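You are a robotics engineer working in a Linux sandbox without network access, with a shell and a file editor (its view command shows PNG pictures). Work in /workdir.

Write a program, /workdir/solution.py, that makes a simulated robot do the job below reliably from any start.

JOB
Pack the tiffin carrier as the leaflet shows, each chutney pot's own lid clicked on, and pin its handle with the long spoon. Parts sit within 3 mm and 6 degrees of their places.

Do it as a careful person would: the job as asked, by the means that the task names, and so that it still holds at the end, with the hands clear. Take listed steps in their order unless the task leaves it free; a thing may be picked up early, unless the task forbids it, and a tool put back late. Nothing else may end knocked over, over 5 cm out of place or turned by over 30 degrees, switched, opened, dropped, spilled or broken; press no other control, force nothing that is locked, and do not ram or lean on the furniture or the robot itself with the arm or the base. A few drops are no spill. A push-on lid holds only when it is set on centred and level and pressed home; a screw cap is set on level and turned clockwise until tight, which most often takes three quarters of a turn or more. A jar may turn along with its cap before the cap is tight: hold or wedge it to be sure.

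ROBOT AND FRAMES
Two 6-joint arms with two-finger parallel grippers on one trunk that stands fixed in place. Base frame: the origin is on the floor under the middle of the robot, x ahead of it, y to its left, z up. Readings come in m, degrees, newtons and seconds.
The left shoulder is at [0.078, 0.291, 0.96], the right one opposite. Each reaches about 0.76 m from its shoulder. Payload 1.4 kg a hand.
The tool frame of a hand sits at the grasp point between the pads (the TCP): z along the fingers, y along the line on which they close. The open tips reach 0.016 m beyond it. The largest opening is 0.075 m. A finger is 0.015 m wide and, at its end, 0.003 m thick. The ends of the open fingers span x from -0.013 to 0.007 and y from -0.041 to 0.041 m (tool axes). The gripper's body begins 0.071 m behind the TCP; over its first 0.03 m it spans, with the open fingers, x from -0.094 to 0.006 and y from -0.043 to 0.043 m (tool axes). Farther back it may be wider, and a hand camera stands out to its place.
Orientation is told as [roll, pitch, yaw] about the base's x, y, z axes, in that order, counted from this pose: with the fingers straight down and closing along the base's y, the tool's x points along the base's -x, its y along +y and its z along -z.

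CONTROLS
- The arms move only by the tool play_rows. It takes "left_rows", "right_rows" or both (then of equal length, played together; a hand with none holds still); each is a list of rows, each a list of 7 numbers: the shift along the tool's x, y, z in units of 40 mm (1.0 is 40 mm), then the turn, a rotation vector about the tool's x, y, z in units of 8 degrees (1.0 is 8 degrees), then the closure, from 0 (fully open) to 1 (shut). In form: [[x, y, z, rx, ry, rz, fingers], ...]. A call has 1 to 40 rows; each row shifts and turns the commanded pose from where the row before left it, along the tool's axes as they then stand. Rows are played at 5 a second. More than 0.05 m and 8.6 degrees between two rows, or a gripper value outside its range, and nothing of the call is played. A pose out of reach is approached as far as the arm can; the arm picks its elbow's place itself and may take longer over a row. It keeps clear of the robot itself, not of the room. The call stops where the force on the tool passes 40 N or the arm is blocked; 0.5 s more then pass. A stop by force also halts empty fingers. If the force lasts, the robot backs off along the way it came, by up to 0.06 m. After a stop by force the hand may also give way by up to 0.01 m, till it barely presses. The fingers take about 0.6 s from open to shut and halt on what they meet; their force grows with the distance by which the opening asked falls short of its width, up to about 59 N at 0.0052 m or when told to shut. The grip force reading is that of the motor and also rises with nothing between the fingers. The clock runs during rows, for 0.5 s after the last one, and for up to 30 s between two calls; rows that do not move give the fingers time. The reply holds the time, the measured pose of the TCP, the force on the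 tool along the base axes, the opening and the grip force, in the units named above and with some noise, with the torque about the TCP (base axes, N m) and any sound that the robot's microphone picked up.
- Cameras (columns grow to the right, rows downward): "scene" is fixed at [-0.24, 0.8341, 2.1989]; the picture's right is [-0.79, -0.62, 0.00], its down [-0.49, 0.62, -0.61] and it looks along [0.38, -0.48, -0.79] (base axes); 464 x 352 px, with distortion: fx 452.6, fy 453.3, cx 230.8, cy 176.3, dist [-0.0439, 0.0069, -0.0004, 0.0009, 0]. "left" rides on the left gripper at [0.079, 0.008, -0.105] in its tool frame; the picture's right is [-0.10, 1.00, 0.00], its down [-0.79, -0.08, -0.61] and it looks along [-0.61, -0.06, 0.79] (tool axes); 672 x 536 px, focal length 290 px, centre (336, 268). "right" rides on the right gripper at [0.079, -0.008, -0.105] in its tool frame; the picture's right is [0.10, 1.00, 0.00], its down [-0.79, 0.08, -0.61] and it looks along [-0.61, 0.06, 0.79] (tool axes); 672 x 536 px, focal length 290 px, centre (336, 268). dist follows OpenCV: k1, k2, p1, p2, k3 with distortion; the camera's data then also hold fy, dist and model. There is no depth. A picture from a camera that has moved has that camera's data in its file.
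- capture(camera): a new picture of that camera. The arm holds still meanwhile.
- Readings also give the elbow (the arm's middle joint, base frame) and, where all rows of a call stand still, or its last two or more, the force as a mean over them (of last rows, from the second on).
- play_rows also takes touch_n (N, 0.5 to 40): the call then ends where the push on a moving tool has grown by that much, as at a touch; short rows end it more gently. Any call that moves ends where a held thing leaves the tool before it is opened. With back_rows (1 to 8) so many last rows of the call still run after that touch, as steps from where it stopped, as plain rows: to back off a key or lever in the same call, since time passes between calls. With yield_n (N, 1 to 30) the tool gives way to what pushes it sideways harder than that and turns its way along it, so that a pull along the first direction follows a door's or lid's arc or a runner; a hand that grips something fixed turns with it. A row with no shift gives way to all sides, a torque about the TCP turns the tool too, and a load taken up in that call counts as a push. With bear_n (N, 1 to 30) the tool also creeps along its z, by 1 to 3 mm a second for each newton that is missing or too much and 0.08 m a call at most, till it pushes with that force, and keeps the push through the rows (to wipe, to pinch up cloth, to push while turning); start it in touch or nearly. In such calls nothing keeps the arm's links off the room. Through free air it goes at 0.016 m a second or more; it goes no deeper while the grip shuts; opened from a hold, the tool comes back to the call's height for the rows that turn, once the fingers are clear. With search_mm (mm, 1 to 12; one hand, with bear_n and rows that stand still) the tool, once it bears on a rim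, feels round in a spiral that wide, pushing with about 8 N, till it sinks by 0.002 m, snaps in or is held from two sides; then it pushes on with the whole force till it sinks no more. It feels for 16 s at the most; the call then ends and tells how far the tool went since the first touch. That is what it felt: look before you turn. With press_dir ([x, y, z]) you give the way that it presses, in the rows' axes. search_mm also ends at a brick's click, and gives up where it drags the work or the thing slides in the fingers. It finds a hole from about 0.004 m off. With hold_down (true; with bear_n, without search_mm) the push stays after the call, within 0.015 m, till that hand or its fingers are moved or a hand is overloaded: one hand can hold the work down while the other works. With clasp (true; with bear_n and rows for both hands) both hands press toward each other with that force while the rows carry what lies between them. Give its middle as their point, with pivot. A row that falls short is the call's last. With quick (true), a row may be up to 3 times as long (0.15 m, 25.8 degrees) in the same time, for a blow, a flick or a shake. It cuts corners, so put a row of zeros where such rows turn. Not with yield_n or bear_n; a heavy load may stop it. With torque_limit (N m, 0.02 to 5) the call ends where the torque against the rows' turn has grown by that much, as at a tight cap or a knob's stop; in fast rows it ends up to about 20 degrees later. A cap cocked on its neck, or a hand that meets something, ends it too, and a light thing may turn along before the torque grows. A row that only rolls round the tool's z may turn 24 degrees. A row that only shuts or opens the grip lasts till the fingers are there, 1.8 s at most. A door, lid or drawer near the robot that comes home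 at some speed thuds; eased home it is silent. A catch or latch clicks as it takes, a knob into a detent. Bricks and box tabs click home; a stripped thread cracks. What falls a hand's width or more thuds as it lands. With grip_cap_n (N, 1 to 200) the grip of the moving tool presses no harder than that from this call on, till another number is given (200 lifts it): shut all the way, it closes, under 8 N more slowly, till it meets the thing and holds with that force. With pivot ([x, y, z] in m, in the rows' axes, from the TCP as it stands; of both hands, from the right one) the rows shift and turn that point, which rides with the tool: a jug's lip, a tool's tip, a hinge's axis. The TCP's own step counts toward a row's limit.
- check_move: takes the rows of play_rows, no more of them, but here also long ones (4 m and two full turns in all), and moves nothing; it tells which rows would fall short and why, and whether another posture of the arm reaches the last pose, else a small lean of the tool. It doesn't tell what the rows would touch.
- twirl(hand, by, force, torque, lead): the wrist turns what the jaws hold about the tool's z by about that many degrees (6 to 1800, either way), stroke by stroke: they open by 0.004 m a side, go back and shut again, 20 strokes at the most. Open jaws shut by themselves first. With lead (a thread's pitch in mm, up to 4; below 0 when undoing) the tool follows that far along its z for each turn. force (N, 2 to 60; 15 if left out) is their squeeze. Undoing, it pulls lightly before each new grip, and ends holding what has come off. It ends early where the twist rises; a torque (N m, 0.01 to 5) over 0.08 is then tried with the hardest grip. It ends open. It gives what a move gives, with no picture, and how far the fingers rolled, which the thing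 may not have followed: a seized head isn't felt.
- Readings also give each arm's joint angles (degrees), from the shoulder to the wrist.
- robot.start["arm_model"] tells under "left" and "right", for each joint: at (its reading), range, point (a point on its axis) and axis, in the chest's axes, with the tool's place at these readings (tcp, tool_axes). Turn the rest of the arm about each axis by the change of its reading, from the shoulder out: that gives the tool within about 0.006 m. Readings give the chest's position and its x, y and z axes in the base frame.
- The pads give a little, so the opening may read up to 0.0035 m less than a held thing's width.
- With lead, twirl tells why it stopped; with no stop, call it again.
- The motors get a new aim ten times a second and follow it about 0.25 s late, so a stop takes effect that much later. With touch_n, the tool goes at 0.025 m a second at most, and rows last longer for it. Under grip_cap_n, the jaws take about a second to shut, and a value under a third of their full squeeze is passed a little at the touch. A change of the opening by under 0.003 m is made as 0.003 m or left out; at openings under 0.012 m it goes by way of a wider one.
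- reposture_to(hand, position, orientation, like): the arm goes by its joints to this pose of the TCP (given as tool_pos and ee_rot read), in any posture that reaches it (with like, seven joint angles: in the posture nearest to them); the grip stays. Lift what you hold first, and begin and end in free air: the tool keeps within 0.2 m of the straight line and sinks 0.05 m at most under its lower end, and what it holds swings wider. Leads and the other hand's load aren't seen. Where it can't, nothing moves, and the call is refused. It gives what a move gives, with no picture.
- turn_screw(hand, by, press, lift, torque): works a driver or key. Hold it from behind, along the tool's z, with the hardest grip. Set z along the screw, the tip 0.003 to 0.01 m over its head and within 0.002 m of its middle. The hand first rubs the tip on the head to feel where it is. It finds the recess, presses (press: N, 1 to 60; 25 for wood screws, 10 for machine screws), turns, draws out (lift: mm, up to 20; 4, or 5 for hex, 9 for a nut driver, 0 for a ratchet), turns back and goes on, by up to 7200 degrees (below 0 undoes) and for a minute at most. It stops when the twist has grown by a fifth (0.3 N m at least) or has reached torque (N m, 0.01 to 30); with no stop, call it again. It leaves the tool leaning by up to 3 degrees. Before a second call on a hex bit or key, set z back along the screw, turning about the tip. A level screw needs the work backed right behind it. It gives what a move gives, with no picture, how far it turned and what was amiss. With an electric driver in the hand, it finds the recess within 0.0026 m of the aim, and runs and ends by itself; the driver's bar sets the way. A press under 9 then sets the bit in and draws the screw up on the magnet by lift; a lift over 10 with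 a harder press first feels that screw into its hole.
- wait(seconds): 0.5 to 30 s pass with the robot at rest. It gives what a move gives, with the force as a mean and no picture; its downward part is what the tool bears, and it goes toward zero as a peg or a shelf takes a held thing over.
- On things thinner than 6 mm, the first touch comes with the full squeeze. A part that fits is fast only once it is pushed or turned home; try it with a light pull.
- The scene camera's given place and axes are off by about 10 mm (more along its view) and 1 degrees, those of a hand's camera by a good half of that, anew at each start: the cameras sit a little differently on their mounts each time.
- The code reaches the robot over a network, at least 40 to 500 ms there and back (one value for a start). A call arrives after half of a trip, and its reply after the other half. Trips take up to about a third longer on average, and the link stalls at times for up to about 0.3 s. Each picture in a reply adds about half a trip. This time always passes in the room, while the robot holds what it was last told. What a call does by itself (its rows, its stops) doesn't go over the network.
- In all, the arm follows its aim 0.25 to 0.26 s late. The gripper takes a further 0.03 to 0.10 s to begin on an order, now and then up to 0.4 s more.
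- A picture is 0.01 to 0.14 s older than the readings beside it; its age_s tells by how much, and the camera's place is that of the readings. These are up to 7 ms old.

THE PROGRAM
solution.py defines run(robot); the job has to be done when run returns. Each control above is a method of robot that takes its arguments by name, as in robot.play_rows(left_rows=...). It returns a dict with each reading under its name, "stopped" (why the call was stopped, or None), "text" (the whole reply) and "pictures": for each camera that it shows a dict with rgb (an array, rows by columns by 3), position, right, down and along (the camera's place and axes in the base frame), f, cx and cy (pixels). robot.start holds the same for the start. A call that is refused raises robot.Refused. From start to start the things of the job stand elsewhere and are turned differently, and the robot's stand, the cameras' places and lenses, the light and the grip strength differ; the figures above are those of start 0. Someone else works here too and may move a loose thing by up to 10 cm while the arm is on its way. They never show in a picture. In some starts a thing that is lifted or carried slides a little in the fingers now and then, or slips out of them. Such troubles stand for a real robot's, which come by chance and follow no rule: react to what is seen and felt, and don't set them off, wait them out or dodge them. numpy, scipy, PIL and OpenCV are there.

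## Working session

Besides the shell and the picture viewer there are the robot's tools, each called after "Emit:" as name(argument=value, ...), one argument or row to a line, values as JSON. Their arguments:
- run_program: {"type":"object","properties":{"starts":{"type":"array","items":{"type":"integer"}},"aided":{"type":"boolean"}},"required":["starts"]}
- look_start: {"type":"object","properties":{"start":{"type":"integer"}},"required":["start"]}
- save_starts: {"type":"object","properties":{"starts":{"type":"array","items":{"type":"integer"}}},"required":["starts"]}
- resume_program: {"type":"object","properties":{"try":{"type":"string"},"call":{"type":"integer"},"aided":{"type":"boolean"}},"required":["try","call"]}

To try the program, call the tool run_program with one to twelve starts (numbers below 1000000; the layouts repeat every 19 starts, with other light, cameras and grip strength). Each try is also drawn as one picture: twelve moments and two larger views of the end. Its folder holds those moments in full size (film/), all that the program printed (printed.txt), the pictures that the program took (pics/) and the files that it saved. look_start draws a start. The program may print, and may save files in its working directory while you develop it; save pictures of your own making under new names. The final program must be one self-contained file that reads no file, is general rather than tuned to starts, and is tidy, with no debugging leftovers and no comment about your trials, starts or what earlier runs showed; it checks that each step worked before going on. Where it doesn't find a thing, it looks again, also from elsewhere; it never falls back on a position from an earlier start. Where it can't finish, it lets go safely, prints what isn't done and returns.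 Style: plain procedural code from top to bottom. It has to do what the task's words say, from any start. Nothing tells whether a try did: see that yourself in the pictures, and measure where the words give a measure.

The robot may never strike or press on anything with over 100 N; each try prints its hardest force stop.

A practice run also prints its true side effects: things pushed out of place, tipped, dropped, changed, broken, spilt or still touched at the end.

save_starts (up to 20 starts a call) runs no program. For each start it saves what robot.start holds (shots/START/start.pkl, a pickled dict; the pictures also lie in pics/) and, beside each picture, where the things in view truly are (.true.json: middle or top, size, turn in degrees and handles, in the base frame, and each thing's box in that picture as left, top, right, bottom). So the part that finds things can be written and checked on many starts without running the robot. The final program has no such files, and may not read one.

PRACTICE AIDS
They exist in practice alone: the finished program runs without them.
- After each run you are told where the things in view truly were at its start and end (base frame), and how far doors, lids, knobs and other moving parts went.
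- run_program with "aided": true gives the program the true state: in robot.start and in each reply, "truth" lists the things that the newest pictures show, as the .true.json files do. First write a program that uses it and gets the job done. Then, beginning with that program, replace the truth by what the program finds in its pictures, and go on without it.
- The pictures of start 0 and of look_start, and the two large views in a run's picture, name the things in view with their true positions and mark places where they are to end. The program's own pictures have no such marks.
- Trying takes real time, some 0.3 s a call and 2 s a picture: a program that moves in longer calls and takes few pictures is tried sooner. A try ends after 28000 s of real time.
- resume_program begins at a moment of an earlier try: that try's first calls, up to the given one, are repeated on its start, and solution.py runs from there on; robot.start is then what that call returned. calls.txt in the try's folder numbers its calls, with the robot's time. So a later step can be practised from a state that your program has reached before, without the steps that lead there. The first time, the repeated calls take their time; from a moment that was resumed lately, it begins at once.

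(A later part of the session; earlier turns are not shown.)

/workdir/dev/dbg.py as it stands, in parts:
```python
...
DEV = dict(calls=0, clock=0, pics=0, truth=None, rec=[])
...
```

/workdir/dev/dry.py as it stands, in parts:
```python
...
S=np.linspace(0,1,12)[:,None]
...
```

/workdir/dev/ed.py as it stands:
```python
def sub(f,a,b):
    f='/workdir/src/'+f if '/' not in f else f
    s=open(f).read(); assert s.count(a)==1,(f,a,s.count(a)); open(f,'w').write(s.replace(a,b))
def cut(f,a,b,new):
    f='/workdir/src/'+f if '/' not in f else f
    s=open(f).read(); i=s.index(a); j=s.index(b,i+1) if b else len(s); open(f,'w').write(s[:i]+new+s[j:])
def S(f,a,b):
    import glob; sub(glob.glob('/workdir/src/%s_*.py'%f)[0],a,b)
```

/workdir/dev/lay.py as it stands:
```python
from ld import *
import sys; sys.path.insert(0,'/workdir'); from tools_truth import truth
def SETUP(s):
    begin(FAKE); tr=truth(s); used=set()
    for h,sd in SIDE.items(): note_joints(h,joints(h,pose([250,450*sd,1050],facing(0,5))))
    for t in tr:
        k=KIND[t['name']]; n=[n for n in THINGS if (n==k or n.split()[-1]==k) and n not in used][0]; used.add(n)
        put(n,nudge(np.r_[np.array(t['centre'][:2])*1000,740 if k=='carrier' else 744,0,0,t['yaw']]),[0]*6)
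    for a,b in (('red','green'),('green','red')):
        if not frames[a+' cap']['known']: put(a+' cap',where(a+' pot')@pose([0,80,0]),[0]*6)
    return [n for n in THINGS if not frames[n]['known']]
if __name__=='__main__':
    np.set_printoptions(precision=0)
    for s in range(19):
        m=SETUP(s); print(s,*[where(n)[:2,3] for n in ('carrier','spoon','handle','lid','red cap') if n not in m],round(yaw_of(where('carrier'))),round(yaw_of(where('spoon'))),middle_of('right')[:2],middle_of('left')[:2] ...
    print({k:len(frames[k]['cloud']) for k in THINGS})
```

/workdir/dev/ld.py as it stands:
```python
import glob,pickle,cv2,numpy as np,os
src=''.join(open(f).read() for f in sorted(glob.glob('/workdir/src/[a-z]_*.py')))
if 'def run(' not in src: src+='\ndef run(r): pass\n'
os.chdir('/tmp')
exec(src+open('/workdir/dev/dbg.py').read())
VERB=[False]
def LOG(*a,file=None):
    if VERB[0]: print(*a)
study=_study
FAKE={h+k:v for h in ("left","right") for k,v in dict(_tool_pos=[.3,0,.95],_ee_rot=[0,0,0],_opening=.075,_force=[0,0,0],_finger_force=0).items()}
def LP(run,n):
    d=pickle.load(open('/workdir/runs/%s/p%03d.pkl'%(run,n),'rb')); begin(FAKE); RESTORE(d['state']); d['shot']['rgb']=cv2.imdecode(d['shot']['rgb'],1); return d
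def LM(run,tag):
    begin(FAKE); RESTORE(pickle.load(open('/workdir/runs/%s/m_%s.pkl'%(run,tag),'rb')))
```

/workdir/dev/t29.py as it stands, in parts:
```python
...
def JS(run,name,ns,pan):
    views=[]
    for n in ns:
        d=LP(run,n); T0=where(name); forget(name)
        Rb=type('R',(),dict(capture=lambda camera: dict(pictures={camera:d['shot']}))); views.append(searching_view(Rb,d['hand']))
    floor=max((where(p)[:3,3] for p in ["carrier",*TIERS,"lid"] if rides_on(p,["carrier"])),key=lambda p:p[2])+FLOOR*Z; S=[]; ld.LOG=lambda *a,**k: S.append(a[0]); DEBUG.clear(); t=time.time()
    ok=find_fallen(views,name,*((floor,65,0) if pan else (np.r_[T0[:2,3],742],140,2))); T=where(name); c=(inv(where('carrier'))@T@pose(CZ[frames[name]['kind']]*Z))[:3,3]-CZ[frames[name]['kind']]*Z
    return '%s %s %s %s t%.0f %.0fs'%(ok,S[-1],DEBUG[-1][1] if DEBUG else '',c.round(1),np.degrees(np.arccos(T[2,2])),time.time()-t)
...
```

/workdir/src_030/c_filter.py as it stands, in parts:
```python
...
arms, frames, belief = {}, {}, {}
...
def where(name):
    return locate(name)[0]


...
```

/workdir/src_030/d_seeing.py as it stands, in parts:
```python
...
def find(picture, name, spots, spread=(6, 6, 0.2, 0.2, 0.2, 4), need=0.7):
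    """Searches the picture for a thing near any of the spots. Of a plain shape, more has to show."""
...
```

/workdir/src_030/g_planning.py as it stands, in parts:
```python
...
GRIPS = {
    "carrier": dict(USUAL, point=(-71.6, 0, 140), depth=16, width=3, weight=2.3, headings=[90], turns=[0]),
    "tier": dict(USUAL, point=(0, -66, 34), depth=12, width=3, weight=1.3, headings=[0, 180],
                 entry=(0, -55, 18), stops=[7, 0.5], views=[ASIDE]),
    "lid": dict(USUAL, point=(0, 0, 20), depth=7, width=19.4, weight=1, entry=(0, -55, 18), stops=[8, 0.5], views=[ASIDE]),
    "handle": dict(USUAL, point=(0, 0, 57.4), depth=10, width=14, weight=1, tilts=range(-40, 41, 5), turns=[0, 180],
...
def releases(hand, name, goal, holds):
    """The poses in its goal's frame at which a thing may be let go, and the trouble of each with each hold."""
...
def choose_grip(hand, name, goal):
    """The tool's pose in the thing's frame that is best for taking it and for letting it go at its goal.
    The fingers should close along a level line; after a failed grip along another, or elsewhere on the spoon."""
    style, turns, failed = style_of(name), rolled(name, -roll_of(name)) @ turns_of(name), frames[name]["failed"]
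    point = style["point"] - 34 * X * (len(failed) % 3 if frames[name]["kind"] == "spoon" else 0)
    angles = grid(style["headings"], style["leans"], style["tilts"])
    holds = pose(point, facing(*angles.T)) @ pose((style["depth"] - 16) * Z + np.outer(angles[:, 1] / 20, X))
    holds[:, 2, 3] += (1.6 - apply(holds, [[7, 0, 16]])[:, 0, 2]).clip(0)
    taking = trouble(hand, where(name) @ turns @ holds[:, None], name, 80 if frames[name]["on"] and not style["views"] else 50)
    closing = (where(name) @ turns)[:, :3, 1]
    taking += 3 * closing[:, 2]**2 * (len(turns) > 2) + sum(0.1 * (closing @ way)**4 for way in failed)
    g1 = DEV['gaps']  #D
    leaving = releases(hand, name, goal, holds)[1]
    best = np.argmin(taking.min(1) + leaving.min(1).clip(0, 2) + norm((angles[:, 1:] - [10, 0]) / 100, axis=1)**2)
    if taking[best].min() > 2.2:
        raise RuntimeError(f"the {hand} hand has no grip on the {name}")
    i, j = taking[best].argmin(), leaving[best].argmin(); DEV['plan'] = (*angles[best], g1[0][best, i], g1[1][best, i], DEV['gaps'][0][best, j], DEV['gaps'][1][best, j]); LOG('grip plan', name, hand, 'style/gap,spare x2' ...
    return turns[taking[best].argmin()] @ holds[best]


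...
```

```bash
cd /workdir; sed -n 1,195p src/d_seeing.py
```

```text
# ---------------------------------------------------------------- seeing

SLANTS = 12


def project(picture, points):
    return picture["f"] * points[..., :2] / np.maximum(points[..., 2:], 1) + picture["centre"]


def nearest_edges(rgb):
    """The picture's edge points, and for each slant of edge and each pixel the index of the nearest one."""
    mix = np.array([[0.33, 0.33, 0.33], [0.8, -0.8, 0], [0.35, 0.35, -0.7]], np.float32)
    smooth = cv2.GaussianBlur(cv2.transform(np.sqrt(rgb.astype(np.float32) + 10) * 20, mix), (0, 0), 0.8)
    du, dv = cv2.Sobel(smooth, -1, 1, 0, scale=1 / 8), cv2.Sobel(smooth, -1, 0, 1, scale=1 / 8)
    a, b = dot(du, du) - dot(dv, dv), 2 * dot(du, dv)
    size, slant = np.sqrt(np.hypot(a, b)), np.arctan2(b, a) / 2
    across = np.dstack([np.cos(slant), np.sin(slant)])
    pixels = np.dstack(np.indices(size.shape, np.float32)[::-1])
    ahead, behind = (cv2.remap(size, pixels + way * across, None, cv2.INTER_CUBIC) for way in (1, -1))
    floor = np.maximum(max(0.8, 2 * np.median(size)), 0.25 * cv2.dilate(size, np.ones((7, 7))))
    peak = (size > ahead) & (size > behind) & (size > floor)
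    shift = (ahead - behind)[peak] / (4 * size - 2 * ahead - 2 * behind)[peak]
    points, nearest = pixels[peak] + shift[:, None] * across[peak], []
    for k in range(SLANTS):
        alike = np.abs(np.cos(slant[peak] - np.pi * k / SLANTS)) > 0.95
        blank = np.ones(size.shape, np.uint8)
        blank[peak] = ~alike
        labels = cv2.distanceTransformWithLabels(blank, cv2.DIST_L2, 5, labelType=cv2.DIST_LABEL_PIXEL)[1]
        nearest.append(np.r_[0, np.flatnonzero(alike)].astype(np.int32)[labels])
    return points, np.array(nearest)


def prepare(hand, shot):
    points, nearest = nearest_edges(shot["rgb"])
    smooth = cv2.blur(shot["rgb"].astype(np.float32), (3, 3)) + 1
    light = np.log(cv2.GaussianBlur(shot["rgb"].astype(np.float32), (0, 0), 0.7) + 5).mean(2)
    return dict(hand=hand, f=shot["f"], centre=np.array([shot["cx"], shot["cy"]]) - 0.5, points=points, nearest=nearest, light=light,
                tint=smooth[..., :2] / smooth.sum(2, keepdims=True), free=np.pad(np.ones(np.subtract(smooth.shape[:2], 8), np.uint8), 4))


def mask_hands(picture):
    """Marks the pixels that the hands cover."""
    for hand, arm in arms.items():
        opening, to_camera = arm["opening"], inv(where((picture["hand"], "camera"))) @ where(hand)
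        parts = [grid([-94, -12], [-45, 45], [-64, -125]), grid([-76, -12], [-32, 32], [-125, -200]),
                 grid([-12, 100], [-14, 14], [-104, -130]),
                 grid([-20, 7], SIDE[hand] * (opening / 2 + np.array([25, -34])), [-61, -74])]
        for corners in fingers(hand, opening):
            parts += [corners[3:], np.r_[corners[:4], corners[-2:], corners[-1:] - [44, 0, 37]]]
        for corners in (apply(to_camera, part) for part in parts):
            if corners[:, 2].min() > 15:
                hull = cv2.convexHull(np.int32(project(picture, corners).round()))
                cv2.fillConvexPoly(picture["free"], hull, 0)
                cv2.polylines(picture["free"], [hull], True, 0, 7)


def outline(picture, edges, T):
    """Where the edges of a thing at T, in the camera's frame, show: as the thing's own points and
    outward sides, and as places and outward directions in the picture."""
    eye = inv(T)[..., None, :3, 3]
    points, along, out, half, rounding = np.split(edges, [3, 6, 9, 12], 1)
    side = np.cross(along, points - eye)
    distance = length(side)
    outward = side * np.sign(dot(side, out) + 1e-9)[..., None] / distance
    lean = np.minimum(length(rounding * outward) / distance, 1)
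    side = outward * np.sqrt(1 - lean**2) + lean * np.cross(along, side) / distance
    points = points + np.sign(dot(side, half))[..., None] * half + rounding**2 * side / length(rounding * side)
    across = spin(T, side)[..., :2]
    return points, side, project(picture, apply(T, points)), across


def pixel(picture, places):
    height, width = picture["free"].shape
    return (np.clip(places[..., 1] + 0.5, 0, height - 1).astype(int),
            np.clip(places[..., 0] + 0.5, 0, width - 1).astype(int))


def offsets(picture, places, across):
    """The steps from these places to the nearest edges of like slant; far for places out of sight."""
    slant = np.rint(np.arctan2(across[..., 1], across[..., 0]) * SLANTS / np.pi).astype(int) % SLANTS
    v, u = pixel(picture, places)
    return np.where(picture["free"][v, u, None], picture["points"][picture["nearest"][slant, v, u]] - places, 1000)


def hidden(points, eye):
    """Which points a known thing hides from the eye."""
    result, skin = np.zeros(len(points), bool), 0.7
    for name in THINGS:
        if not frames[name]["lost"]:
            back = inv(where(name))
            p = apply(back, points)
            ray = spin(back, eye - points) + 1e-9
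            for box in frames[name].get("boxes", []):
                a, b = (np.add(box[:3], skin) - p) / ray, (np.subtract(box[3:], skin) - p) / ray
                result |= np.minimum(a, b).max(1).clip(0) < np.maximum(a, b).min(1).clip(None, 1)
            for inner, outer, low, high in frames[name].get("tubes", []):
                ends = np.sort(np.clip(([[low + skin], [high - skin]] - p[:, 2]) / ray[:, 2], 0, 1), 0)
                closest = np.clip(-dot(p[:, :2], ray[:, :2]) / dot(ray[:, :2], ray[:, :2]), *ends)
                radii = norm(p[:, :2] + np.vstack([ends, closest])[..., None] * ray[:, :2], axis=-1)
                result |= (ends[0] < ends[1]) & (radii[2] < outer - skin) & (radii.max(0) > inner + skin)
    return result


def in_sight(picture, name):
    """Those edges of a thing or finger that the picture should show."""
    camera, T, edges = where((picture["hand"], "camera")), where(name), frames[name]["edges"]
    points, _, places, _ = outline(picture, edges, inv(camera) @ T)
    free = picture["free"][pixel(picture, places)] > 0
    return edges[free][~hidden(apply(T, points[free]), camera[:3, 3])] if free.any() else edges[free]


def with_load(picture, name):
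    """The edges, all or those in a picture's sight, of a thing and of whatever sits at a well known place on it."""
    parts = [in_sight(picture, name) if picture else frames[name]["edges"]]
    for other in THINGS:
        slot = frames[other]["slot"]
        if frames[other]["on"] == name and not frames[other]["lost"] and belief["cov"][slot, slot][:3, :3].trace() < 2:
            edges, T = with_load(picture, other), inv(where(name)) @ where(other)
            parts.append(np.c_[apply(T, edges[:, :3]), spin(T, edges[:, 3:12].reshape(-1, 3)).reshape(-1, 9), edges[:, 12:]])
    return np.concatenate(parts)


def tinted(picture, name, places, across):
    """Whether the picture has the thing's colour just inside these places of its outline."""
    return norm(picture["tint"][pixel(picture, places - 2 * across)] - frames[name]["colour"], axis=-1) < 0.1


def fit(picture, name, edges, need=0.47, tint=0):
    """Fits these edges of a thing to the picture near where it is thought to be. If the needed share of them
    is found, the filter learns from it. Returns the share, or None for a thing that is out of sight."""
    if len(edges) < max(12, 0.12 * len(frames[name]["edges"])):
        return None
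    (camera, by_camera), (T, by_thing) = locate((picture["hand"], "camera")), locate(name)
    J = inv(twists(T)) @ (by_thing - by_camera)
    root = np.linalg.cholesky(J @ belief["cov"] @ J.T + 1e-6 * np.eye(6))
    T = inv(camera) @ T
    zoom = picture["f"] / np.median(norm(apply(T, edges[:, :3]), axis=1))
    doubt, blur = (norm(root[:3]) + np.radians(norm(root[3:])) * np.abs(edges[:, :3]).max()) * zoom, np.hypot(1, 0.7 * zoom)
    count = int(np.clip(6 * doubt, 24, 120))
    guesses = chance.normal(size=(count, 6)) * np.sqrt(np.linspace(0, 5, count))[:, None]
    for slack in blur + np.array([doubt / 3, doubt / 5, doubt / 10, 0.7, 0.3, 0, 0]):
        tried = T @ nudge(guesses @ root.T)
        points, side, places, across = outline(picture, edges, tried)
        steps = offsets(picture, places, across)
        miss = dot(steps, across / length(across))
        found = 1 / (1 + (0.8 * miss**2 + 0.2 * dot(steps, steps)) / (1.5 * slack)**2)**2
        slope = np.concatenate([side, np.radians(np.cross(points, side))], -1) @ root
        slope *= picture["f"] / apply(tried, points)[..., 2:].clip(20) / length(across)
        weighted = np.swapaxes(slope * found[..., None], 1, 2) * 8 / blur**2 / np.sqrt(len(edges) + 10)
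        firmness = weighted @ slope + np.eye(6)
        guesses = guesses + np.linalg.solve(firmness, weighted @ miss[..., None] - guesses[..., None])[..., 0]
    shares = found.sum(1) / (len(edges) + 4) - 0.005 * dot(guesses, guesses)
    best = np.argmax(shares)
    share = shares[best] * (norm(guesses[best]) < 7)
    if tint and tinted(picture, name, places[best], across[best]).mean() < tint:
        share = 0
    if share >= need:
        gain = belief["cov"] @ J.T @ inv(root).T
        belief["mean"] += gain @ guesses[best]
        belief["cov"] -= gain @ (np.eye(6) - inv(firmness[best])) @ gain.T
    DEBUG.append((name, round(float(share), 2), round(float(norm(guesses[best])), 1), round(doubt)))  #D
    return share


def sharpness(picture, name, poses):
    """How much of a sharp step in brightness lies along a thing's outline at each of the poses; smooth shading counts for nothing."""
    edges = in_sight(picture, name)
    if not len(edges):
        return np.zeros(len(poses))
    _, _, places, across = outline(picture, edges, inv(where((picture["hand"], "camera"))) @ poses)
    a, b, c, d = (cv2.remap(picture["light"], np.float32(places + k * across / length(across)), None, cv2.INTER_LINEAR) for k in (-3, -1, 1, 3))
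    return np.tanh(5 * np.abs(c - b - (d - a) / 3)).sum(1)


def vacant(name, spots):
    """Those spots, each a shift and a rotation vector, at which no other thing of about this one's size is."""
    radius = frames[name]["size"][0]
    for other in THINGS:
        room = radius + frames[other]["size"][0] - 8
        if not frames[other]["lost"] and not rides_on(other, [name]) and abs(frames[other]["size"][0] - radius) < 30:
            spots = spots[norm((spots[:, :3] - where(other)[:3, 3]) / [room, room, 16], axis=1) > 1]
    return spots


def likeness(picture, camera, name, spots, blur=4.5):
    """How well a thing at each of the spots matches the edges and colours of a picture taken from this pose."""
    edges = with_load(None, name)
    edges, scores = edges[::1 + (len(edges) + len(frames[name]["edges"])) // 100], np.zeros(len(spots))
    for first in range(0, len(spots), 2000):
        tried = inv(camera) @ nudge(spots[first:first + 2000])
        _, _, places, across = outline(picture, edges, tried)
        steps = offsets(picture, places, across) * tried[:, 2:3, 3:].clip(100) / picture["f"] / blur
        scores[first:first + 2000] = (tinted(picture, name, places - blur / 2 * across, across) / (1 + dot(steps, steps))).mean(1)
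    return scores
```

```bash
cd /workdir/dev; cat > t49.py <<'E'
from t29 import *
import ld
_fit=ld.fit
def fit2(picture,name,edges,*a,**k):
    s=_fit(picture,name,edges,*a,**k)
    if name=='handle': print('   ',len(edges),len(frames[name]['edges']),s and round(s,2),a,k)
    return s
ld.fit=fit2
for r,ns in ('030_start119',(124,125,126)),('030_start126',(115,116,117)),('029_start122',(138,139,140)):
    print(r[-3:],JS(r,'handle',ns,False))
E
python3 t49.py 2>&1 | uniq | cut -c1-200 | tail -40
```

```text
    249 292 0.64 () {'need': 2, 'tint': 0.4}
    249 292 0.63 () {'need': 2, 'tint': 0.4}
119 False   lying 0.52 0.63 [305.2 223.2   4.5] t0 11s
    275 292 0.68 () {'need': 2, 'tint': 0.4}
126 False   lying 0.57 0.68 [297.5 146.7   4.2] t0 11s
    280 292 0.39 () {'need': 2, 'tint': 0.4}
    278 292 0.41 () {'need': 2, 'tint': 0.4}
    278 292 0.42 () {'need': 2, 'tint': 0.4}
    278 292 0.41 () {'need': 2, 'tint': 0.4}
122 False   lying 0.30 0.41 [ 8.8 78.7  4. ] t0 11s
```

```bash
cd /workdir/dev; python3 - <<'E'
from ed import *
S('f','return find(views[-1][0], name, lying, [2] * 6)','return find(views[-1][0], name, lying, [2] * 6, 0.52)')
S('g','dict(GRIPS["handle"], depth=4, gape=7)','dict(GRIPS["handle"], depth=4, gape=7, tilts=range(-25, 26, 5))')
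S('h','''    options, troubles = releases(hand, name, where(base) @ spot, (inv(where(name)) @ where(hand))[None])
    if base and not near and troubles.min() > 1.4:''','''    hold = inv(where(name)) @ where(hand)
    options, troubles = releases(hand, name, where(base) @ spot, hold[None])
    if base and not near and (troubles.min() > 1.4 or (style["point"] - hold[:3, 3]) @ style["axis"] > 20):''')
E
python3 build.py; python3 t49.py 2>&1 | grep -v '^   ' | cut -c1-200; cat build.py; cat dry.py | head -60
```

```text
1669 lines
119 True   lying 0.52 0.63 [312.3 253.7 -10.8] t107 12s
126 True   lying 0.57 0.69 [314.9 212.4  -8.5] t95 12s
122 False   lying 0.30 0.38 [ 8.7 78.7  4. ] t0 11s
#!/usr/bin/env python3
"""build.py [final] | [exp.py [state.pkl]]"""
import sys,glob,base64,zlib
src=''.join(open(f).read() for f in sorted(glob.glob('/workdir/src/[a-z]_*.py')))
if sys.argv[1:]==['final']:
    src=''.join(l for l in src.splitlines(True) if not l.rstrip().endswith('#D'))
    while '\n\n\n\n' in src: src=src.replace('\n\n\n\n','\n\n\n')
else:
    if len(sys.argv)>2: src+='\nSAVED=%r\n'%base64.b64encode(zlib.compress(open(sys.argv[2],'rb').read()))+'def RESUME(robot):\n    begin(robot.start if "left_tool_pos" in robot.start else FAKE); RESTORE(pickle.loads(zlib.decompress(base64.b64decode(SAVED))))\nFAKE={h+k:v for h in ("left","right") for k,v in dict(_tool_pos=[.3,0,.95],_ee_rot=[0,0,0],_opening=.075,_force=[0,0,0]).items()}\n'
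    if len(sys.argv)>1: src+=open(sys.argv[1]).read()
    src+=open('/workdir/dev/dbg.py').read()
compile(src,'s','exec'); open('/workdir/solution.py','w').write(src); print(len(src.splitlines()),'lines')
from lay import *
import ld,time
# dry.py layouts : whole job with perfect sensing, checks the planning
def segs(h,q):
    T,ax,p=chain(h,q)
    return dict(upper=(p[1],p[2]),fore=(p[2],p[3]),link=(p[3],p[4]),j4=(p[4],p[4]+SIDE[h]*70*ax[4]),motor=(p[5],apply(T,[[-44,0,-75]])[0]),cam=tuple(apply(T,[[0,0,-117],[88,0,-117]])),fing=tuple(apply(T,[[-44,0,-60],[0,0,16]])))
S=np.linspace(0,1,12)[:,None]
def sd(a,b): return norm((a[0]+S*(a[1]-a[0]))[:,None]-(b[0]+S*(b[1]-b[0])),axis=-1).min()
R={}
def dr(r,h,p,free=True,push=0):
    if arms[h]['holds'] and len(p)>8:
        P=(pose_at(h,p)@inv(where(h))@where(arms[h]['holds']))[:,:3,3]; k=arms[h]['holds'].split()[-1][:3]; R['z'][k]=max(R['z'].get(k,0),int(P[:,2].max()-740)); R['x']=min(R['x'],int(P[:,0].min()-where('carrier')[0,3])) if k!='car' else R['x']
    o=segs(OTHER[h],arms[OTHER[h]]['q']); R['rows']+=len(p)
    for q in p[::-4]:
        if norm((chain(h,q)[0]-where(OTHER[h]))[:3,3])<330:
            m=segs(h,q)
            for a in m:
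                for b in o:
                    if {a,b}&{'upper','fore','link'} and (d:=sd(m[a],o[b]))<R['d'][0]: R['d']=(round(d),h,a,b,R['step'])
    note_joints(h,p[-1]-joint_errors(h,p[-1],arms[h]['play'])[0]); arms[h]['q']=p[-1]-joint_errors(h,p[-1],arms[h]['play'])[0]
    return dict(heard='snap')
def gr(r,h,op,force=200): arms[h]['opening']=op if op else style_of(R['step'])['width']
def lg(*a,**k):
    if a[0]=='STEP': R['step']=a[1]
    if a[0]=='travel' and a[6]>R['k'][0]: R['k']=(a[6],R['step'])
    if a[0]=='release' and 'idli' in a[1]: R['tilt'].append(int(round(np.degrees(np.arccos(turn(a[2])[2,2])))))
    if V: print(*a)
vp=ld.viewpoint
def vp2(h,*a):
    T=vp(h,*a)
    if R['step']=='spoon': R['v'].append((inv(where('carrier')@pose(160*Z))@T@pose([79,0,-105]))[:3,3].round().astype(int).tolist())
    return T
ld.drive=dr; ld.grip=gr; ld.look=lambda *a,**k: True; ld.LOG=lg; ld.MARK=ld.CHECK=lambda *a: None; ld.viewpoint=vp2; ld.sharpness=lambda p,n,T: np.zeros(len(T))
class Rb: Refused=KeyError
V='v' in sys.argv
for s in [int(a) for a in sys.argv[1:] if a!='v']:
    SETUP(s%19); t=time.time(); R.update(z={},x=0,d=(999,),k=(0,),v=[],rows=0,tilt=[])
    g=np.random.default_rng(s)
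    for h in SIDE: arms[h]['picture']=None
    for h in SIDE: belief['mean'][arms[h]['errors']][:6]=g.normal(size=6)*ERROR_SPREAD[0]*.8; belief['mean'][arms[h]['base']]=g.normal(size=3)*10; note_joints(h,joints(h,pose([330,350*SIDE[h],950],facing(0,5))))
    gap=(middle_of('right')+middle_of('left'))[1]/2+15; C=nudge(np.r_[middle_of('right')[0]-88,np.clip(0,gap-25,gap+25),740,0,0,-80])
    left=pack(Rb,{"carrier": (None, C), **{name: (base, pose(offset)) for name, (base, offset) in PLACES.items()}})
    for h in SIDE: rest(Rb,h)
    print(s,left,R['d'],R['k'],R['z'],R['x'],R['tilt'],R['rows'],'%.0fs'%(time.time()-t),flush=True)
```

```bash
cd /workdir/dev; python3 - <<'E'
from ed import *
S('g','dict(GRIPS["handle"], depth=4, gape=7, tilts=range(-25, 26, 5))','dict(GRIPS["handle"], depth=4, gape=7)')
S('g','''    g1 = DEV['gaps']  #D
''','''    if name == "handle":  # leaning far over its base strip, a finger would meet that
        taking[(turns @ holds[:, None])[..., 2, 2] > 0.5] = np.inf
    g1 = DEV['gaps']  #D
''')
s=open('dry.py').read().replace("ld.viewpoint=vp2;","ld.viewpoint=vp2; ld.inspect_bowl=lambda *a: None;"); open('dry.py','w').write(s)
E
python3 build.py; (python3 dry.py 3 2>&1 | cut -c1-300) & (python3 t47.py 0 4 2>&1 | cut -c1-200 | tail -12); wait
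```

```text
1671 lines
0 spo [0, -10, 0] ['[ 393. -193.  979.  -90.    9.    6.   71.] spare 11 of 419 turn 1.0'] (131, 'right', 'fore', 'j4') 3 {'spo': 262} -15 2s
1 han [0, 10, -20] ['[ 476. -138.  893.  -81.   27.   30.   85.] spare 26 of 3224 turn 1.0'] (163, 'right', 'link', 'fing') 1 {'han': 210} -6 1s
2 han [0, 25, 0] ['[ 450.  -93. 1000.  -84.    8.   21.   95.] spare 20 of 1982 turn -1.0'] (198, 'right', 'link', 'fing') 0 {'han': 296} -28 1s
3 spo [0, -10, 0] ['[397. -95. 914. -31.  14.  23.  75.] spare 13 of 435 turn 1.0'] (147, 'right', 'fore', 'j4') 23 {'spo': 196} -8 2s
3 [] (136, 'right', 'fore', 'j4', 'spoon') (179, 'second idli') {'car': 70, 'idl': 195, 'tie': 212, 'pot': 147, 'cap': 149, 'vad': 199, 'lid': 204, 'han': 211, 'spo': 148} -80 [5, 5, 5, 5] 3187 40s
```

```bash
cd /workdir; cat src/a_geometry.py src/c_filter.py src/e_moving.py | grep -v '#D$'
```

```text
"""Packs the tiffin carrier as its leaflet shows and pins the handle with the long spoon.

Lengths are in mm and angles in degrees; a pose is a 4 x 4 matrix. One Kalman filter holds the errors of
both arms and their cameras together with the poses of all things. It is fed by fitting each thing's
outline to the edges in the hand cameras' pictures.
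"""
from contextlib import contextmanager

import cv2
import numpy as np
from numpy.linalg import inv, norm
from scipy.spatial import cKDTree
from scipy.spatial.transform import Rotation

# ---------------------------------------------------------------- poses and the arm

SIDE = {"left": 1, "right": -1}
OTHER = {"left": "right", "right": "left"}
LIMITS = np.array([[-148, 173], [-88, 118], [20, 175], [-88, 88], [2, 178], [-118, 118]], float)
FRICTION = np.array([0.17, 0.42, 0.22, 0.22, 0.22, 0.2])
STIFFNESS = np.array([1400, 1400, 1400, 175, 175, 175])
LEVERS = np.array([8, 7, 6, 4, 3, 3])
DOWN = np.diag([-1.0, 1.0, -1.0])
X, Y, Z = np.eye(3)


def pose(p=(0, 0, 0), R=np.eye(3)):
    p = np.asarray(p, float)
    T = np.zeros(np.broadcast_shapes(p.shape[:-1], R.shape[:-2]) + (4, 4))
    T[..., :3, :3], T[..., :3, 3], T[..., 3, 3] = R, p, 1
    return T


def turn(v):
    return Rotation.from_rotvec(v, degrees=True).as_matrix()


def turn_of(T):
    return Rotation.from_matrix(T[..., :3, :3]).as_rotvec(degrees=True)


def nudge(v):
    """The pose that a shift and a rotation vector, six numbers in all, stand for."""
    return pose(v[..., :3], turn(v[..., 3:]))


def spin(T, vectors):
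    return vectors @ np.swapaxes(T[..., :3, :3], -1, -2)


def apply(T, points):
    return spin(T, np.asarray(points, float)) + T[..., None, :3, 3]


def dot(a, b):
    return np.einsum("...i,...i->...", a, b)


def length(vectors):
    return np.sqrt(dot(vectors, vectors))[..., None] + 1e-9


def grid(*axes):
    return np.stack(np.meshgrid(*axes, indexing="ij"), -1).reshape(-1, len(axes))


def yaw_of(T):
    return np.degrees(np.arctan2(T[1, 0], T[0, 0]))


def facing(heading, lean, tilt=0):
    """Tool axes with the fingers down, leaning out along the heading and tilted sideways."""
    angles = np.stack(np.broadcast_arrays(heading, tilt, -np.asarray(lean)), -1)
    return Rotation.from_euler("ZXY", angles, degrees=True).as_matrix() @ DOWN


def twists(T):
    """How shifts along and turns about the axes of T move a body, told at the base frame's origin."""
    R, M = T[:3, :3], np.zeros((6, 6))
    M[:3, :3], M[3:, 3:], M[:3, 3:] = R, R, np.radians(np.cross(T[:3, 3], R.T).T)
    return M


def joints(hand, T):
    """The six joint angles that put the tool at T; out of reach, the elbow comes out under its limit."""
    s, x, z = SIDE[hand], T[..., :3, 0], T[..., :3, 2]
    wrist = T[..., :3, 3] - 166.3 * z - 44 * x - [60, 300 * s, 960]
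    heading = np.arctan2(wrist[..., 1], wrist[..., 0])
    c, n = np.cos(heading), np.sin(heading)
    dip = np.arctan2(-z[..., 2], z[..., 0] * c + z[..., 1] * n)
    swing = np.arcsin(np.clip(z[..., 1] * c - z[..., 0] * n, -1, 1))
    out = np.hypot(wrist[..., 0], wrist[..., 1]) - 20 - 74 * np.cos(dip)
    up = wrist[..., 2] + 74 * np.sin(dip)
    upper, fore = 264, np.hypot(245, 60)
    bend = np.arccos(np.clip((out**2 + up**2 - upper**2 - fore**2) / (2 * upper * fore), -1, 1))
    shoulder = np.arctan2(out, up) - np.arctan2(fore * np.sin(bend), upper + fore * np.cos(bend))
    elbow = bend + np.arctan2(60, 245)
    x0 = -np.stack([np.sin(dip) * c, np.sin(dip) * n, np.cos(dip)], -1)
    roll = np.arctan2(dot(np.cross(x0, x), z), dot(x0, x))
    return np.degrees(np.stack([-s * heading, shoulder, elbow, dip + np.pi / 2 - shoulder - elbow,
                                np.pi / 2 + s * swing, -s * roll], -1))


def chain(hand, q):
    """The tool's pose at these joint angles, with each joint's axis and a point on it."""
    s = SIDE[hand]
    p, R, axes, points = np.zeros(q.shape[:-1] + (3,)) + [60, 300 * s, 960], turn(0 * q[..., :3]), [], []
    links = [[20, 0, 0], [0, 0, 264], [245, 0, 60], [74, 0, 0], [0, 0, 0], [166.3, 0, -44]]
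    for axis, angle, link in zip([-s * Z, Y, Y, Y, s * Z, -s * X], (q - [0, 0, 90, 0, 90, 0]).T, links):
        axes.append(R @ axis)
        points.append(p)
        R = R @ turn(np.multiply.outer(angle, axis))
        p = p + R @ link
    return pose(p, R @ [Z, Y, -X]), np.stack(axes, -2), np.stack(points, -2)


# ---------------------------------------------------------------- what is known, and how well

USUAL_ERRORS = np.array([[0, 0, 0, 0, 0, 0], [-0.09, 0, 0, -0.03, 0, -0.03], [0, -0.25, -0.55, -1, -0.25, 0]])
ERROR_SPREAD = np.array([[0.7, 0.6, 0.8, 2.5, 2, 3], [0.04, 0.03, 0.04, 0.05, 0.07, 0.05], [0, 0.2, 0.25, 0.4, 0.3, 0]])
WOBBLE = np.array([0.7, 0.8, 0.7, 0.2, 0.18, 0.2])
arms, frames, belief = {}, {}, {}
chance = np.random.default_rng(0)


def unknowns(spread):
    """Adds numbers that are zero give or take their spread to the filter and returns their indices."""
    n = len(belief["mean"])
    belief["mean"] = np.pad(belief["mean"], (0, len(spread)))
    belief["cov"] = np.pad(belief["cov"], (0, len(spread)))
    belief["cov"][n:, n:] = np.diag(np.square(spread))
    return slice(n, n + len(spread))


def joint_errors(hand, q, play):
    """How far the joints are from their readings, and the terms which that is made of:
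    an offset, the side of its play that a joint rests on, and the lever of the hand's weight."""
    T, axes, points = chain(hand, q)
    lever = np.cross(axes, apply(T, [[-44, 0, -110]]) - points)[..., 2] / 300
    terms = np.stack(np.broadcast_arrays(1, play, lever), -2)
    return (terms * (USUAL_ERRORS + belief["mean"][arms[hand]["errors"]].reshape(3, 6))).sum(-2), terms


def arm_model(hand):
    """Where the tool is by the joint readings, and how that depends on the filter's numbers."""
    arm, base = arms[hand], belief["mean"][arms[hand]["base"]]
    errors, terms = joint_errors(hand, arm["q"], arm["play"])
    T, axes, points = chain(hand, arm["q"] + errors)
    J = np.zeros((6, len(belief["mean"])))
    J[:, arm["errors"]] = np.tile(np.c_[np.radians(np.cross(points + base, axes)), axes].T, 3) * terms.ravel()
    J[:3, arm["base"]] = np.eye(3)
    return pose(base) @ T, J


def locate(name):
    """The pose of a hand, camera, finger or thing, and how it depends on the filter's numbers."""
    if name is None:
        return np.eye(4), np.zeros((6, len(belief["mean"])))
    frame = frames[name]
    T, J = arm_model(name) if name in SIDE else locate(frame["on"])
    T = T @ frame["at"] @ nudge(belief["mean"][frame["slot"]])
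    J[:, frame["slot"]] = twists(T)
    return T, J


def where(name):
    return locate(name)[0]


def rides_on(name, bases):
    """Whether a thing is one of the bases or moves with one."""
    return name in THINGS and (name in bases or frames[name]["on"] in bases or rides_on(frames[name]["on"], bases))


def loosen(name, spread, about=None):
    """Lets a frame have shifted and turned by this much, along the axes of a pose or else its own."""
    slot = frames[name]["slot"]
    A = (np.eye(6) if about is None else inv(twists(where(name))) @ twists(about)) * spread
    belief["cov"][slot, slot] += A @ A.T


def put(name, T, spread, on=None, about=None):
    """Notes that a thing is at T, give or take the spread, and from now on moves with another frame."""
    frame = frames[name]
    frame.update(on=on, at=inv(where(on)) @ T, known=True, lost=False, failed=[])
    belief["mean"][frame["slot"]] = belief["cov"][frame["slot"]] = belief["cov"][:, frame["slot"]] = 0
    loosen(name, spread, about)


def forget(name):
    frames[name].update(known=False, lost=True)


def fix(name, axes):
    """Notes that along or about these of its six axes a thing is just as it was put."""
    rows = frames[name]["slot"].start + np.array(axes)
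    gain = belief["cov"][:, rows] @ inv(belief["cov"][np.ix_(rows, rows)] + 0.15**2 * np.eye(len(rows)))
    belief["mean"] -= gain @ belief["mean"][rows]
    belief["cov"] -= gain @ belief["cov"][rows]


def note_joints(hand, q):
    """Follows the arm to new joint readings; the unexplained part of its error fades as it goes."""
    arm, slot = arms[hand], frames[hand]["slot"]
    kept = np.exp(-norm(q - arm["q"]) / 30 - 0.01)
    arm.update(q=q, play=np.clip(arm["play"] + (q - arm["q"]) / 0.1, -1, 1))
    belief["mean"][slot] *= kept
    belief["cov"][slot] *= kept
    belief["cov"][:, slot] *= kept
    loosen(hand, np.sqrt(1 - kept**2) * WOBBLE)


def note_readings(reply):
    for hand, arm in arms.items():
        R = Rotation.from_euler("xyz", reply[hand + "_ee_rot"], degrees=True).as_matrix() @ DOWN
        arm.update(read=pose(1000 * np.array(reply[hand + "_tool_pos"]), R), opening=1000 * reply[hand + "_opening"],
                   force=np.array(reply[hand + "_force"]))
        note_joints(hand, joints(hand, arm["read"]))


def begin(start):
    """Sets the filter up. Whatever the joints' errors, the fingertips begin near where they are read."""
    arms.clear()
    frames.clear()
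    belief.update(mean=np.zeros(0), cov=np.zeros((0, 0)))
    for hand, s in SIDE.items():
        arms[hand] = dict(errors=unknowns(ERROR_SPREAD.ravel()), base=unknowns([40] * 3), q=np.zeros(6), play=np.zeros(6),
                          sag=np.zeros(6), closure=0.0, holds=None, bears=0)
        axes = np.array([[-0.0975 * s, 0.99524, 0], [-0.78713, -0.07711 * s, -0.61195], [-0.60904, -0.05967 * s, 0.7909]])
        frames[hand] = dict(at=pose(), slot=unknowns(WOBBLE))
        frames[hand, "camera"] = dict(on=hand, at=pose([79, 8 * s, -105], axes.T), slot=unknowns([4, 4, 8, 0.3, 0.3, 0.3]))
    for name, colour in THINGS.items():
        kind = name.split()[-1]
        frames[name] = dict(SHAPES[kind], cloud=cloud(**SHAPES[kind]), size=SIZES[kind], kind=kind, colour=colour,
                            slot=unknowns([0] * 6), known=False, lost=True, on=None)
    note_readings(start)
    for hand, arm in arms.items():
        arm["aim"] = arm["read"]
        J = (inv(twists(arm["read"])) @ arm_model(hand)[1])[:3]
        belief["cov"] -= belief["cov"] @ J.T @ inv(J @ belief["cov"] @ J.T + 7**2 * np.eye(3)) @ J @ belief["cov"]


# ---------------------------------------------------------------- moving

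OPEN, ARM_ROOM = 75, 78


@contextmanager
def mishaps_noted(robot):
    """Lets the program go on after a move that was stopped, refused or given up."""
    try:
        yield
    except (RuntimeError, robot.Refused) as mishap:
        print("Mishap:", mishap)


def angles_for(hand, T):
    """The true joint angles that put the tool at T."""
    mean = belief["mean"]
    return joints(hand, pose(-mean[arms[hand]["base"]]) @ T @ inv(nudge(mean[frames[hand]["slot"]])))


def pose_at(hand, q):
    mean = belief["mean"]
    return pose(mean[arms[hand]["base"]]) @ chain(hand, q)[0] @ nudge(mean[frames[hand]["slot"]])


def reach(hand, T):
    """How many degrees the joints stay inside their limits with the tool at T. The last degrees of a
    stretching elbow add little reach and count for less."""
    true = angles_for(hand, T)
    q = true - belief["mean"][arms[hand]["errors"]][:6]
    spare = np.minimum(q, true) - LIMITS[:, 0]
    spare[..., 2] *= np.abs(spare[..., 2]) / 100
    return np.minimum(spare, LIMITS[:, 1] - q).min(-1)


def links(hand, T):
    """Points along the middle of the arm, from the shoulder to the wrist, with the tool at T."""
    points = chain(hand, joints(hand, T))[2]
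    return np.concatenate(np.linspace(points[..., 1:4, :], points[..., 2:5, :], 6), -2)


def arm_cloud(hand, T):
    """Points all over an arm and its hand whose tool is at T."""
    half, ball = arms[hand]["opening"] / 2, np.r_[np.eye(3), -np.eye(3), grid(*[[-0.58, 0.58]] * 3)]
    gripper = np.r_[grid([-94, -44, 7], [-half - 30, 0, half + 30], [-55, -100]), grid([0], [-half, half], [16, -20]),
                    grid([50, 100], [0], [-117]), grid([-80, -8], [-36, 36], [-140, -190])]
    middle = links(hand, T)
    return np.concatenate([apply(T, gripper)] + [middle + ARM_ROOM * way for way in ball], -2)


def things_cloud(but):
    return np.concatenate([apply(where(name), frames[name]["cloud"]) for name in THINGS if frames[name]["known"] and not rides_on(name, but)]
                          + [np.zeros((0, 3))])


def obstacles(hand, but=()):
    """Points on the other arm and on all things that this hand does not hold."""
    return np.r_[arm_cloud(OTHER[hand], where(OTHER[hand])), things_cloud([hand, *but])]


def hand_gap(hand, T, opening, points):
    """The least distance from the fingers, gripper, camera and wrist, at each of the poses T, to the points,
    and from the gripper and camera to the height of the trays' rims."""
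    gaps = []
    for part in np.array_split(T, 1 + len(T) // 50):
        near = cKDTree(apply(part, [[-10, 0, -80]])[:, 0]).query(points)[0] < 175
        x, y, z = np.moveaxis(apply(inv(part), points[near]), -1, 0).astype(np.float32)
        roll = np.radians(SIDE[hand] * joints(hand, part)[:, 5:]).astype(np.float32)
        ahead = -(x + 44) * np.cos(roll) - y * np.sin(roll)
        out, axis = np.abs(y) - opening / 2, np.hypot(x + 44, y)
        back = np.minimum(out - 2.8 - 0.17 * (16 - z), 0.92 * (out - 7.5 + 0.43 * (z + 11.2)))
        rear = np.minimum(0.75 * (-x - 6.3 - 0.87 * (16 - z)), 0.95 * (z + 39 - 0.32 * (x + 56)))
        solids = [(-out, out - 25.5, back, rear, np.abs(x + 43.5) - 50.5, z - 16, -70 - z),
                  (np.abs(x + 43.5) - 50.5, out - 25.5, np.abs(z + 64) - 5),
                  (np.abs(x + 44) - 50, np.abs(y) - 43, np.abs(z + 86) - 15),
                  (axis - 32, z + 85),
                  (np.abs(x - 30) - 72, np.abs(y - 6 * SIDE[hand]) - 13, np.abs(z + 117) - 14),
                  (np.abs(ahead - 50) - 50, np.sqrt(np.abs(axis**2 - ahead**2) + (z + 166)**2) - 32)]
        gaps.append(np.min([np.max(faces, 0) for faces in solids], (0, 2), initial=50))
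    lowest = apply(T, [[-94, -60, -50], [-94, 60, -50], [100, 0, -105]])[..., 2].min(1)
    return np.minimum(np.concatenate(gaps), lowest - RIM)


def clearance(hand, T, points):
    """The least distance from the arm and what it holds, at each of the poses T, to the points, the trays and the trunk."""
    arm = arms[hand]
    corners = np.r_[grid([-6, 7], [-40, 40], [16]), grid([-94], [-60, 60], [-50]), [[100, 0, -105]]]
    overhead = cKDTree(points[points[:, 2] > TABLE + 180])
    gaps = np.minimum(hand_gap(hand, T, arm["opening"], points), overhead.query(links(hand, T))[0].min(1) - ARM_ROOM)
    if arm["holds"]:
        load, (radius, half, height) = inv(where(hand)) @ where(arm["holds"]), frames[arm["holds"]]["size"]
        near = cKDTree((T @ load)[:, :3, 3]).query(points)[0] < radius + half + height + 50
        x, y, z = np.moveaxis(apply(inv(T @ load), points[near]), -1, 0).astype(np.float32)
        gaps = np.minimum(gaps, np.max([np.hypot((np.abs(x) - half).clip(0), y) - radius, -z, z - height - 40], 0).min(1, initial=50))
        corners = np.r_[corners, apply(load, np.r_[ring(radius, 0)[::6, :3] + half * X, [-(radius + half) * X]])]
    x, _, z = np.moveaxis(apply(T, corners), -1, 0)
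    return np.minimum(gaps, np.min([z - RIM, x - 110, np.maximum(x - 152, z - 875)], (0, 2)))


def play(robot, hand, aims, **options):
    """Sends the commanded pose through the aims, in rows that are cut and rounded as the robot takes them."""
    arm, rows, passed = arms[hand], [], [arms[hand]["aim"]]
    for aim in aims:
        gap = inv(passed[-1]) @ aim
        count = 1 + int(max(norm(gap[:3, 3]) / 40, norm(turn_of(gap)) / 8))
        for part in line(passed[-1], aim, np.arange(1, count + 1) / count):
            step = inv(passed[-1]) @ part
            step = np.r_[step[:3, 3].round(1), turn_of(step).round(2)]
            passed.append(passed[-1] @ nudge(step))
            rows.append([*(step / [40, 40, 40, 8, 8, 8]).tolist(), arm["closure"]])
    for first in range(0, len(rows), 40):
        reply = robot.play_rows(**{hand + "_rows": rows[first:first + 40]}, **options)
        arm["aim"] = passed[min(first + 40, len(rows))]
        if reply["stopped"] or "out of reach" in reply["text"]:
            note_readings(reply)
            arm["aim"] = arm["read"]
            raise RuntimeError(reply["stopped"] or f"the {hand} arm fell short")
    return reply


def drive(robot, hand, path, free=True, push=0):
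    """Takes the joints through a path of true angles. Each is commanded ahead by its friction, by what the
    hand bears or pushes down with, and by the rest of its sag, which is learnt from moves that end in free air."""
    arm = arms[hand]
    ways, sides = [np.zeros(6)], [arm["play"]]
    for step in np.diff(path, axis=0, prepend=[angles_for(hand, where(hand))]):
        ways.append(np.clip(ways[-1] + step / 0.2, -1, 1))
        sides.append(np.clip(sides[-1] + step / 0.1, -1, 1))
    readings = path - joint_errors(hand, path, np.array(sides[1:]))[0]
    T, axes, points = chain(hand, path)
    levers = np.cross(axes, (T @ inv(where(hand)) @ where(arm["holds"] or hand))[:, None, :3, 3] - points)[..., 2]
    ahead = arm["sag"] + np.array(ways[1:]) * FRICTION + levers * np.c_[arm["bears"] - push] / STIFFNESS
    reply = play(robot, hand, chain(hand, readings + ahead)[0])
    if len(path) > 2:
        note_joints(hand, readings[-1] - np.clip(readings[-1] - readings[max(0, len(path) - 6)], -2, 2))
    note_readings(reply)
    if free:
        miss = readings[-1] - arm["q"]
        arm["sag"] = np.clip(arm["sag"] + 0.6 * miss - 0.35 * miss.clip(-0.4, 0.4), -1, 1)
    return reply


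def line(A, B, shares):
    shares = np.asarray(shares)[:, None]
    return pose(A[:3, 3] + shares * (B - A)[:3, 3], A[:3, :3] @ turn(shares * turn_of(inv(A) @ B)))


def distance(A, B):
    """How far two poses are apart, a degree counting as a millimetre."""
    return np.hypot(norm((A - B)[..., :3, 3], axis=-1), norm(turn_of(inv(A) @ B), axis=-1))


def eased(n):
    return (1 - np.cos(np.pi * np.arange(1, n + 1) / n)) / 2


def follow(robot, hand, way, free=True, push=0):
    """Takes the tool through these poses, one to a row."""
    if reach(hand, way).min() < -0.2:
        raise RuntimeError(f"the {hand} arm cannot reach")
    return drive(robot, hand, angles_for(hand, way), free, push)


def slide(robot, hand, T, pace=4, free=True):
    """Moves the tool straight to T, by about so many mm a row."""
    now = where(hand)
    return follow(robot, hand, line(now, T, eased(int(distance(now, T) / pace) + 1)), free)


def settle(robot, hand, T, slack=(0.8, 0.8, 1.4), marks=((0, 0, 10),)):
    """Corrects the tool in free air till these points of it are within the slack of their places at T."""
    misses = []
    for attempt in range(12):
        misses.append((apply(where(hand), marks) - apply(T, marks)) / slack)
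        if length(misses[-1]).max() < 0.9 + 0.08 * attempt and norm(turn_of(inv(T) @ where(hand))) < 1:
            break
        if attempt > 2 and length(np.mean(misses[-2:], 0)).max() > 4:
            arms[hand]["sag"] = np.zeros(6)
            raise RuntimeError(f"something is in the {hand} hand's way")
        slide(robot, hand, T, 3)
    else:
        arms[hand]["sag"] = np.zeros(6)


def detours(hand, ends, count=900):
    """Postures scattered about and above the straight way between two poses."""
    plain, sizes = line(*ends, chance.uniform(-0.5, 1.5, count).clip(0, 1)), chance.random((count, 1))**2
    poses = pose(plain[:, :3, 3] + np.outer(chance.uniform(0, 220, count), Z) + sizes * chance.normal(0, 110, (count, 3)),
                 turn(sizes**2 * chance.normal(0, [8, 8, 70], (count, 3))) @ plain[:, :3, :3])
    limits = LIMITS + belief["mean"][arms[hand]["errors"]][:6, None] + [[60, -60], [45, -3], [15, -15], [4, -3], [4, -4], [4, -4]]
    return np.clip(angles_for(hand, poses), *limits.T)


def span(a, b):
    """About how far the hand goes between two postures."""
    return norm((a - b) * LEVERS, axis=-1)


def tightened(hand, route, is_free):
    """The route without needless corners. With a load, the rest are drawn in, down and away from the table's edge."""
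    kept, load = [0], inv(where(hand)) @ where(arms[hand]["holds"] or hand)
    while (at := kept[-1]) < len(route) - 1:
        kept.append(next(k for k in reversed(range(len(route))) if k == at + 1 or is_free(route[at], route[k])))
    route = np.array(route)[kept]

    def cost(route):
        x, _, z = (pose_at(hand, route) @ load)[:, :3, 3].T
        return span(route[1:], route[:-1]).sum() + 3 * z.max() - 3 * x.min()

    for k in chance.integers(1, len(route) - 1, 150) if len(route) > 2 and arms[hand]["holds"] else []:
        other, sides = route.copy(), route[[k - 1, k + 1]]
        other[k] += chance.random() * (chance.random(2) @ (sides - route[k]) / 3 + chance.normal(0, 20, 6) / LEVERS)
        if cost(other) < cost(route) - 3 and reach(hand, pose_at(hand, other[k])) > 2 and all(is_free(q, other[k]) for q in sides):
            route = other
    return route


def travel(robot, hand, T):
    """Takes the tool to T, clear of everything and with its load level. Routes grow from both ends till they meet."""
    ends, points, held = np.array([where(hand), T]), obstacles(hand), arms[hand]["holds"]
    (first, last), at_ends, ups = angles_for(hand, ends), clearance(hand, ends, points) - 2, ends[:, 2, :3]

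    def free_part(a, b, leeway):
        path = np.linspace(a, b, int(span(a, b) / 7) + 2)
        poses = pose_at(hand, path[1:])
        needed = np.min(at_ends + norm(poses[:, None, :3, 3] - ends[:, :3, 3], axis=-1) / 15, 1, initial=20)
        tipping = np.degrees(norm(poses[:, None, 2, :3] - ups, axis=-1).sum(1) - norm(ups[1] - ups[0])) / 2 if held else 0
        return path[:1 + np.argmax(np.r_[np.maximum(needed - clearance(hand, poses, points), tipping - 12) > leeway, True])]

    trees = [[first]], [[last]]
    for k, target in enumerate([last, *detours(hand, ends)] if reach(hand, T) > -0.2 else []):
        leeway, halves = k / 150, {}
        for side in k % 2, 1 - k % 2:
            route = min(trees[side], key=lambda route: span(route[-1], target) * chance.uniform(1, 2))
            path = free_part(route[-1], target, leeway)
            trees[side].extend(route + [q] for q in path[-3:1:-7])
            target, halves[side] = path[-1], route + [path[-1]]
        if span(halves[0][-1], halves[1][-1]) < 1:
            break
    else:
        raise RuntimeError(f"the {hand} hand has no free way")
    route = tightened(hand, halves[0] + halves[1][::-1], lambda a, b: span(free_part(a, b, leeway)[-1], b) < 1)
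    legs = [a + np.outer(eased(int(span(a, b) / (14 if held else 20)) + 3), b - a) for a, b in zip(route, route[1:])]
    drive(robot, hand, np.concatenate(legs))


def rest(robot, hand):
    T = pose([330, 350 * SIDE[hand], 950], facing(0, 5))
    if distance(where(hand), T) > 20:
        travel(robot, hand, T)


def grip(robot, hand, opening, force=200):
    arms[hand]["closure"] = float(np.clip(1 - opening / OPEN, 0, 1))
    note_readings(play(robot, hand, [arms[hand]["aim"]] * 3, grip_cap_n=force))


def viewpoint(hand, target, heading, lean, away, slant=0.3, tilt=0, shun=()):
    """The reachable, free pose that comes nearest to looking at the target in this way, mirrored for the right hand."""
    changes = grid(range(-60, 61, 15), range(-24, 41, 8), range(-30, 121, 30), [-0.15, 0, 0.15], [-15, 0, 15])
    options = changes[np.argsort(norm(changes / [15, 8, 30, 0.12, 10], axis=1))] + [heading, lean, away, slant, tilt]
    R = facing(SIDE[hand] * options[:, 0], options[:, 1], SIDE[hand] * options[:, 4])
    sight = np.c_[-options[:, 3], 0 * options[:, 3], np.sqrt(1 - options[:, 3]**2)] * options[:, 2:3] + [79, 0, -105]
    poses, points = pose(target - (R @ sight[..., None])[..., 0], R), np.concatenate([obstacles(hand), *shun])
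    poses = poses[reach(hand, poses) > 5]
    for first in range(0, len(poses), 50):
        free = clearance(hand, poses[first:first + 50], points) > 28
        if free.any():
            return poses[first + np.argmax(free)]
    raise RuntimeError(f"the {hand} camera has no place to look from")
```

```bash
cd /workdir/dev; python3 build.py final; cd ..; cp solution.py final_031.py; rm -rf src_031; cp -r src src_031; grep -nE 'DEV|DEBUG|LOG\(|CHECK|MARK|#D|open\(|pickle|truth' solution.py; python3 - <<'E'
import ast,builtins
src=open('/workdir/solution.py').read(); t=ast.parse(src)
names={n.id for n in ast.walk(t) if isinstance(n,ast.Name) and isinstance(n.ctx,ast.Load)}
defs={n.id for n in ast.walk(t) if isinstance(n,ast.Name) and not isinstance(n.ctx,ast.Load)}|{n.name for n in ast.walk(t) if isinstance(n,ast.FunctionDef)}|{a.arg for n in ast.walk(t) if isinstance(n,ast.arguments) for a in n.args+n.kwonlyargs+[x for x in (n.vararg,n.kwarg) if x]}|{(a.asname or a.name) for n in ast.walk(t) if isinstance(n,(ast.Import,ast.ImportFrom)) for a in n.names}|{'mishap'}
print('undefined',names-defs-set(dir(builtins))); print('unused',defs-names)
print(max(map(len,src.splitlines())))
E
df -h /workdir | tail -1
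```

```text
1554 lines
undefined set()
unused {'run', '_'}
145
/dev/vda        252G   32G   50G  39% /
```

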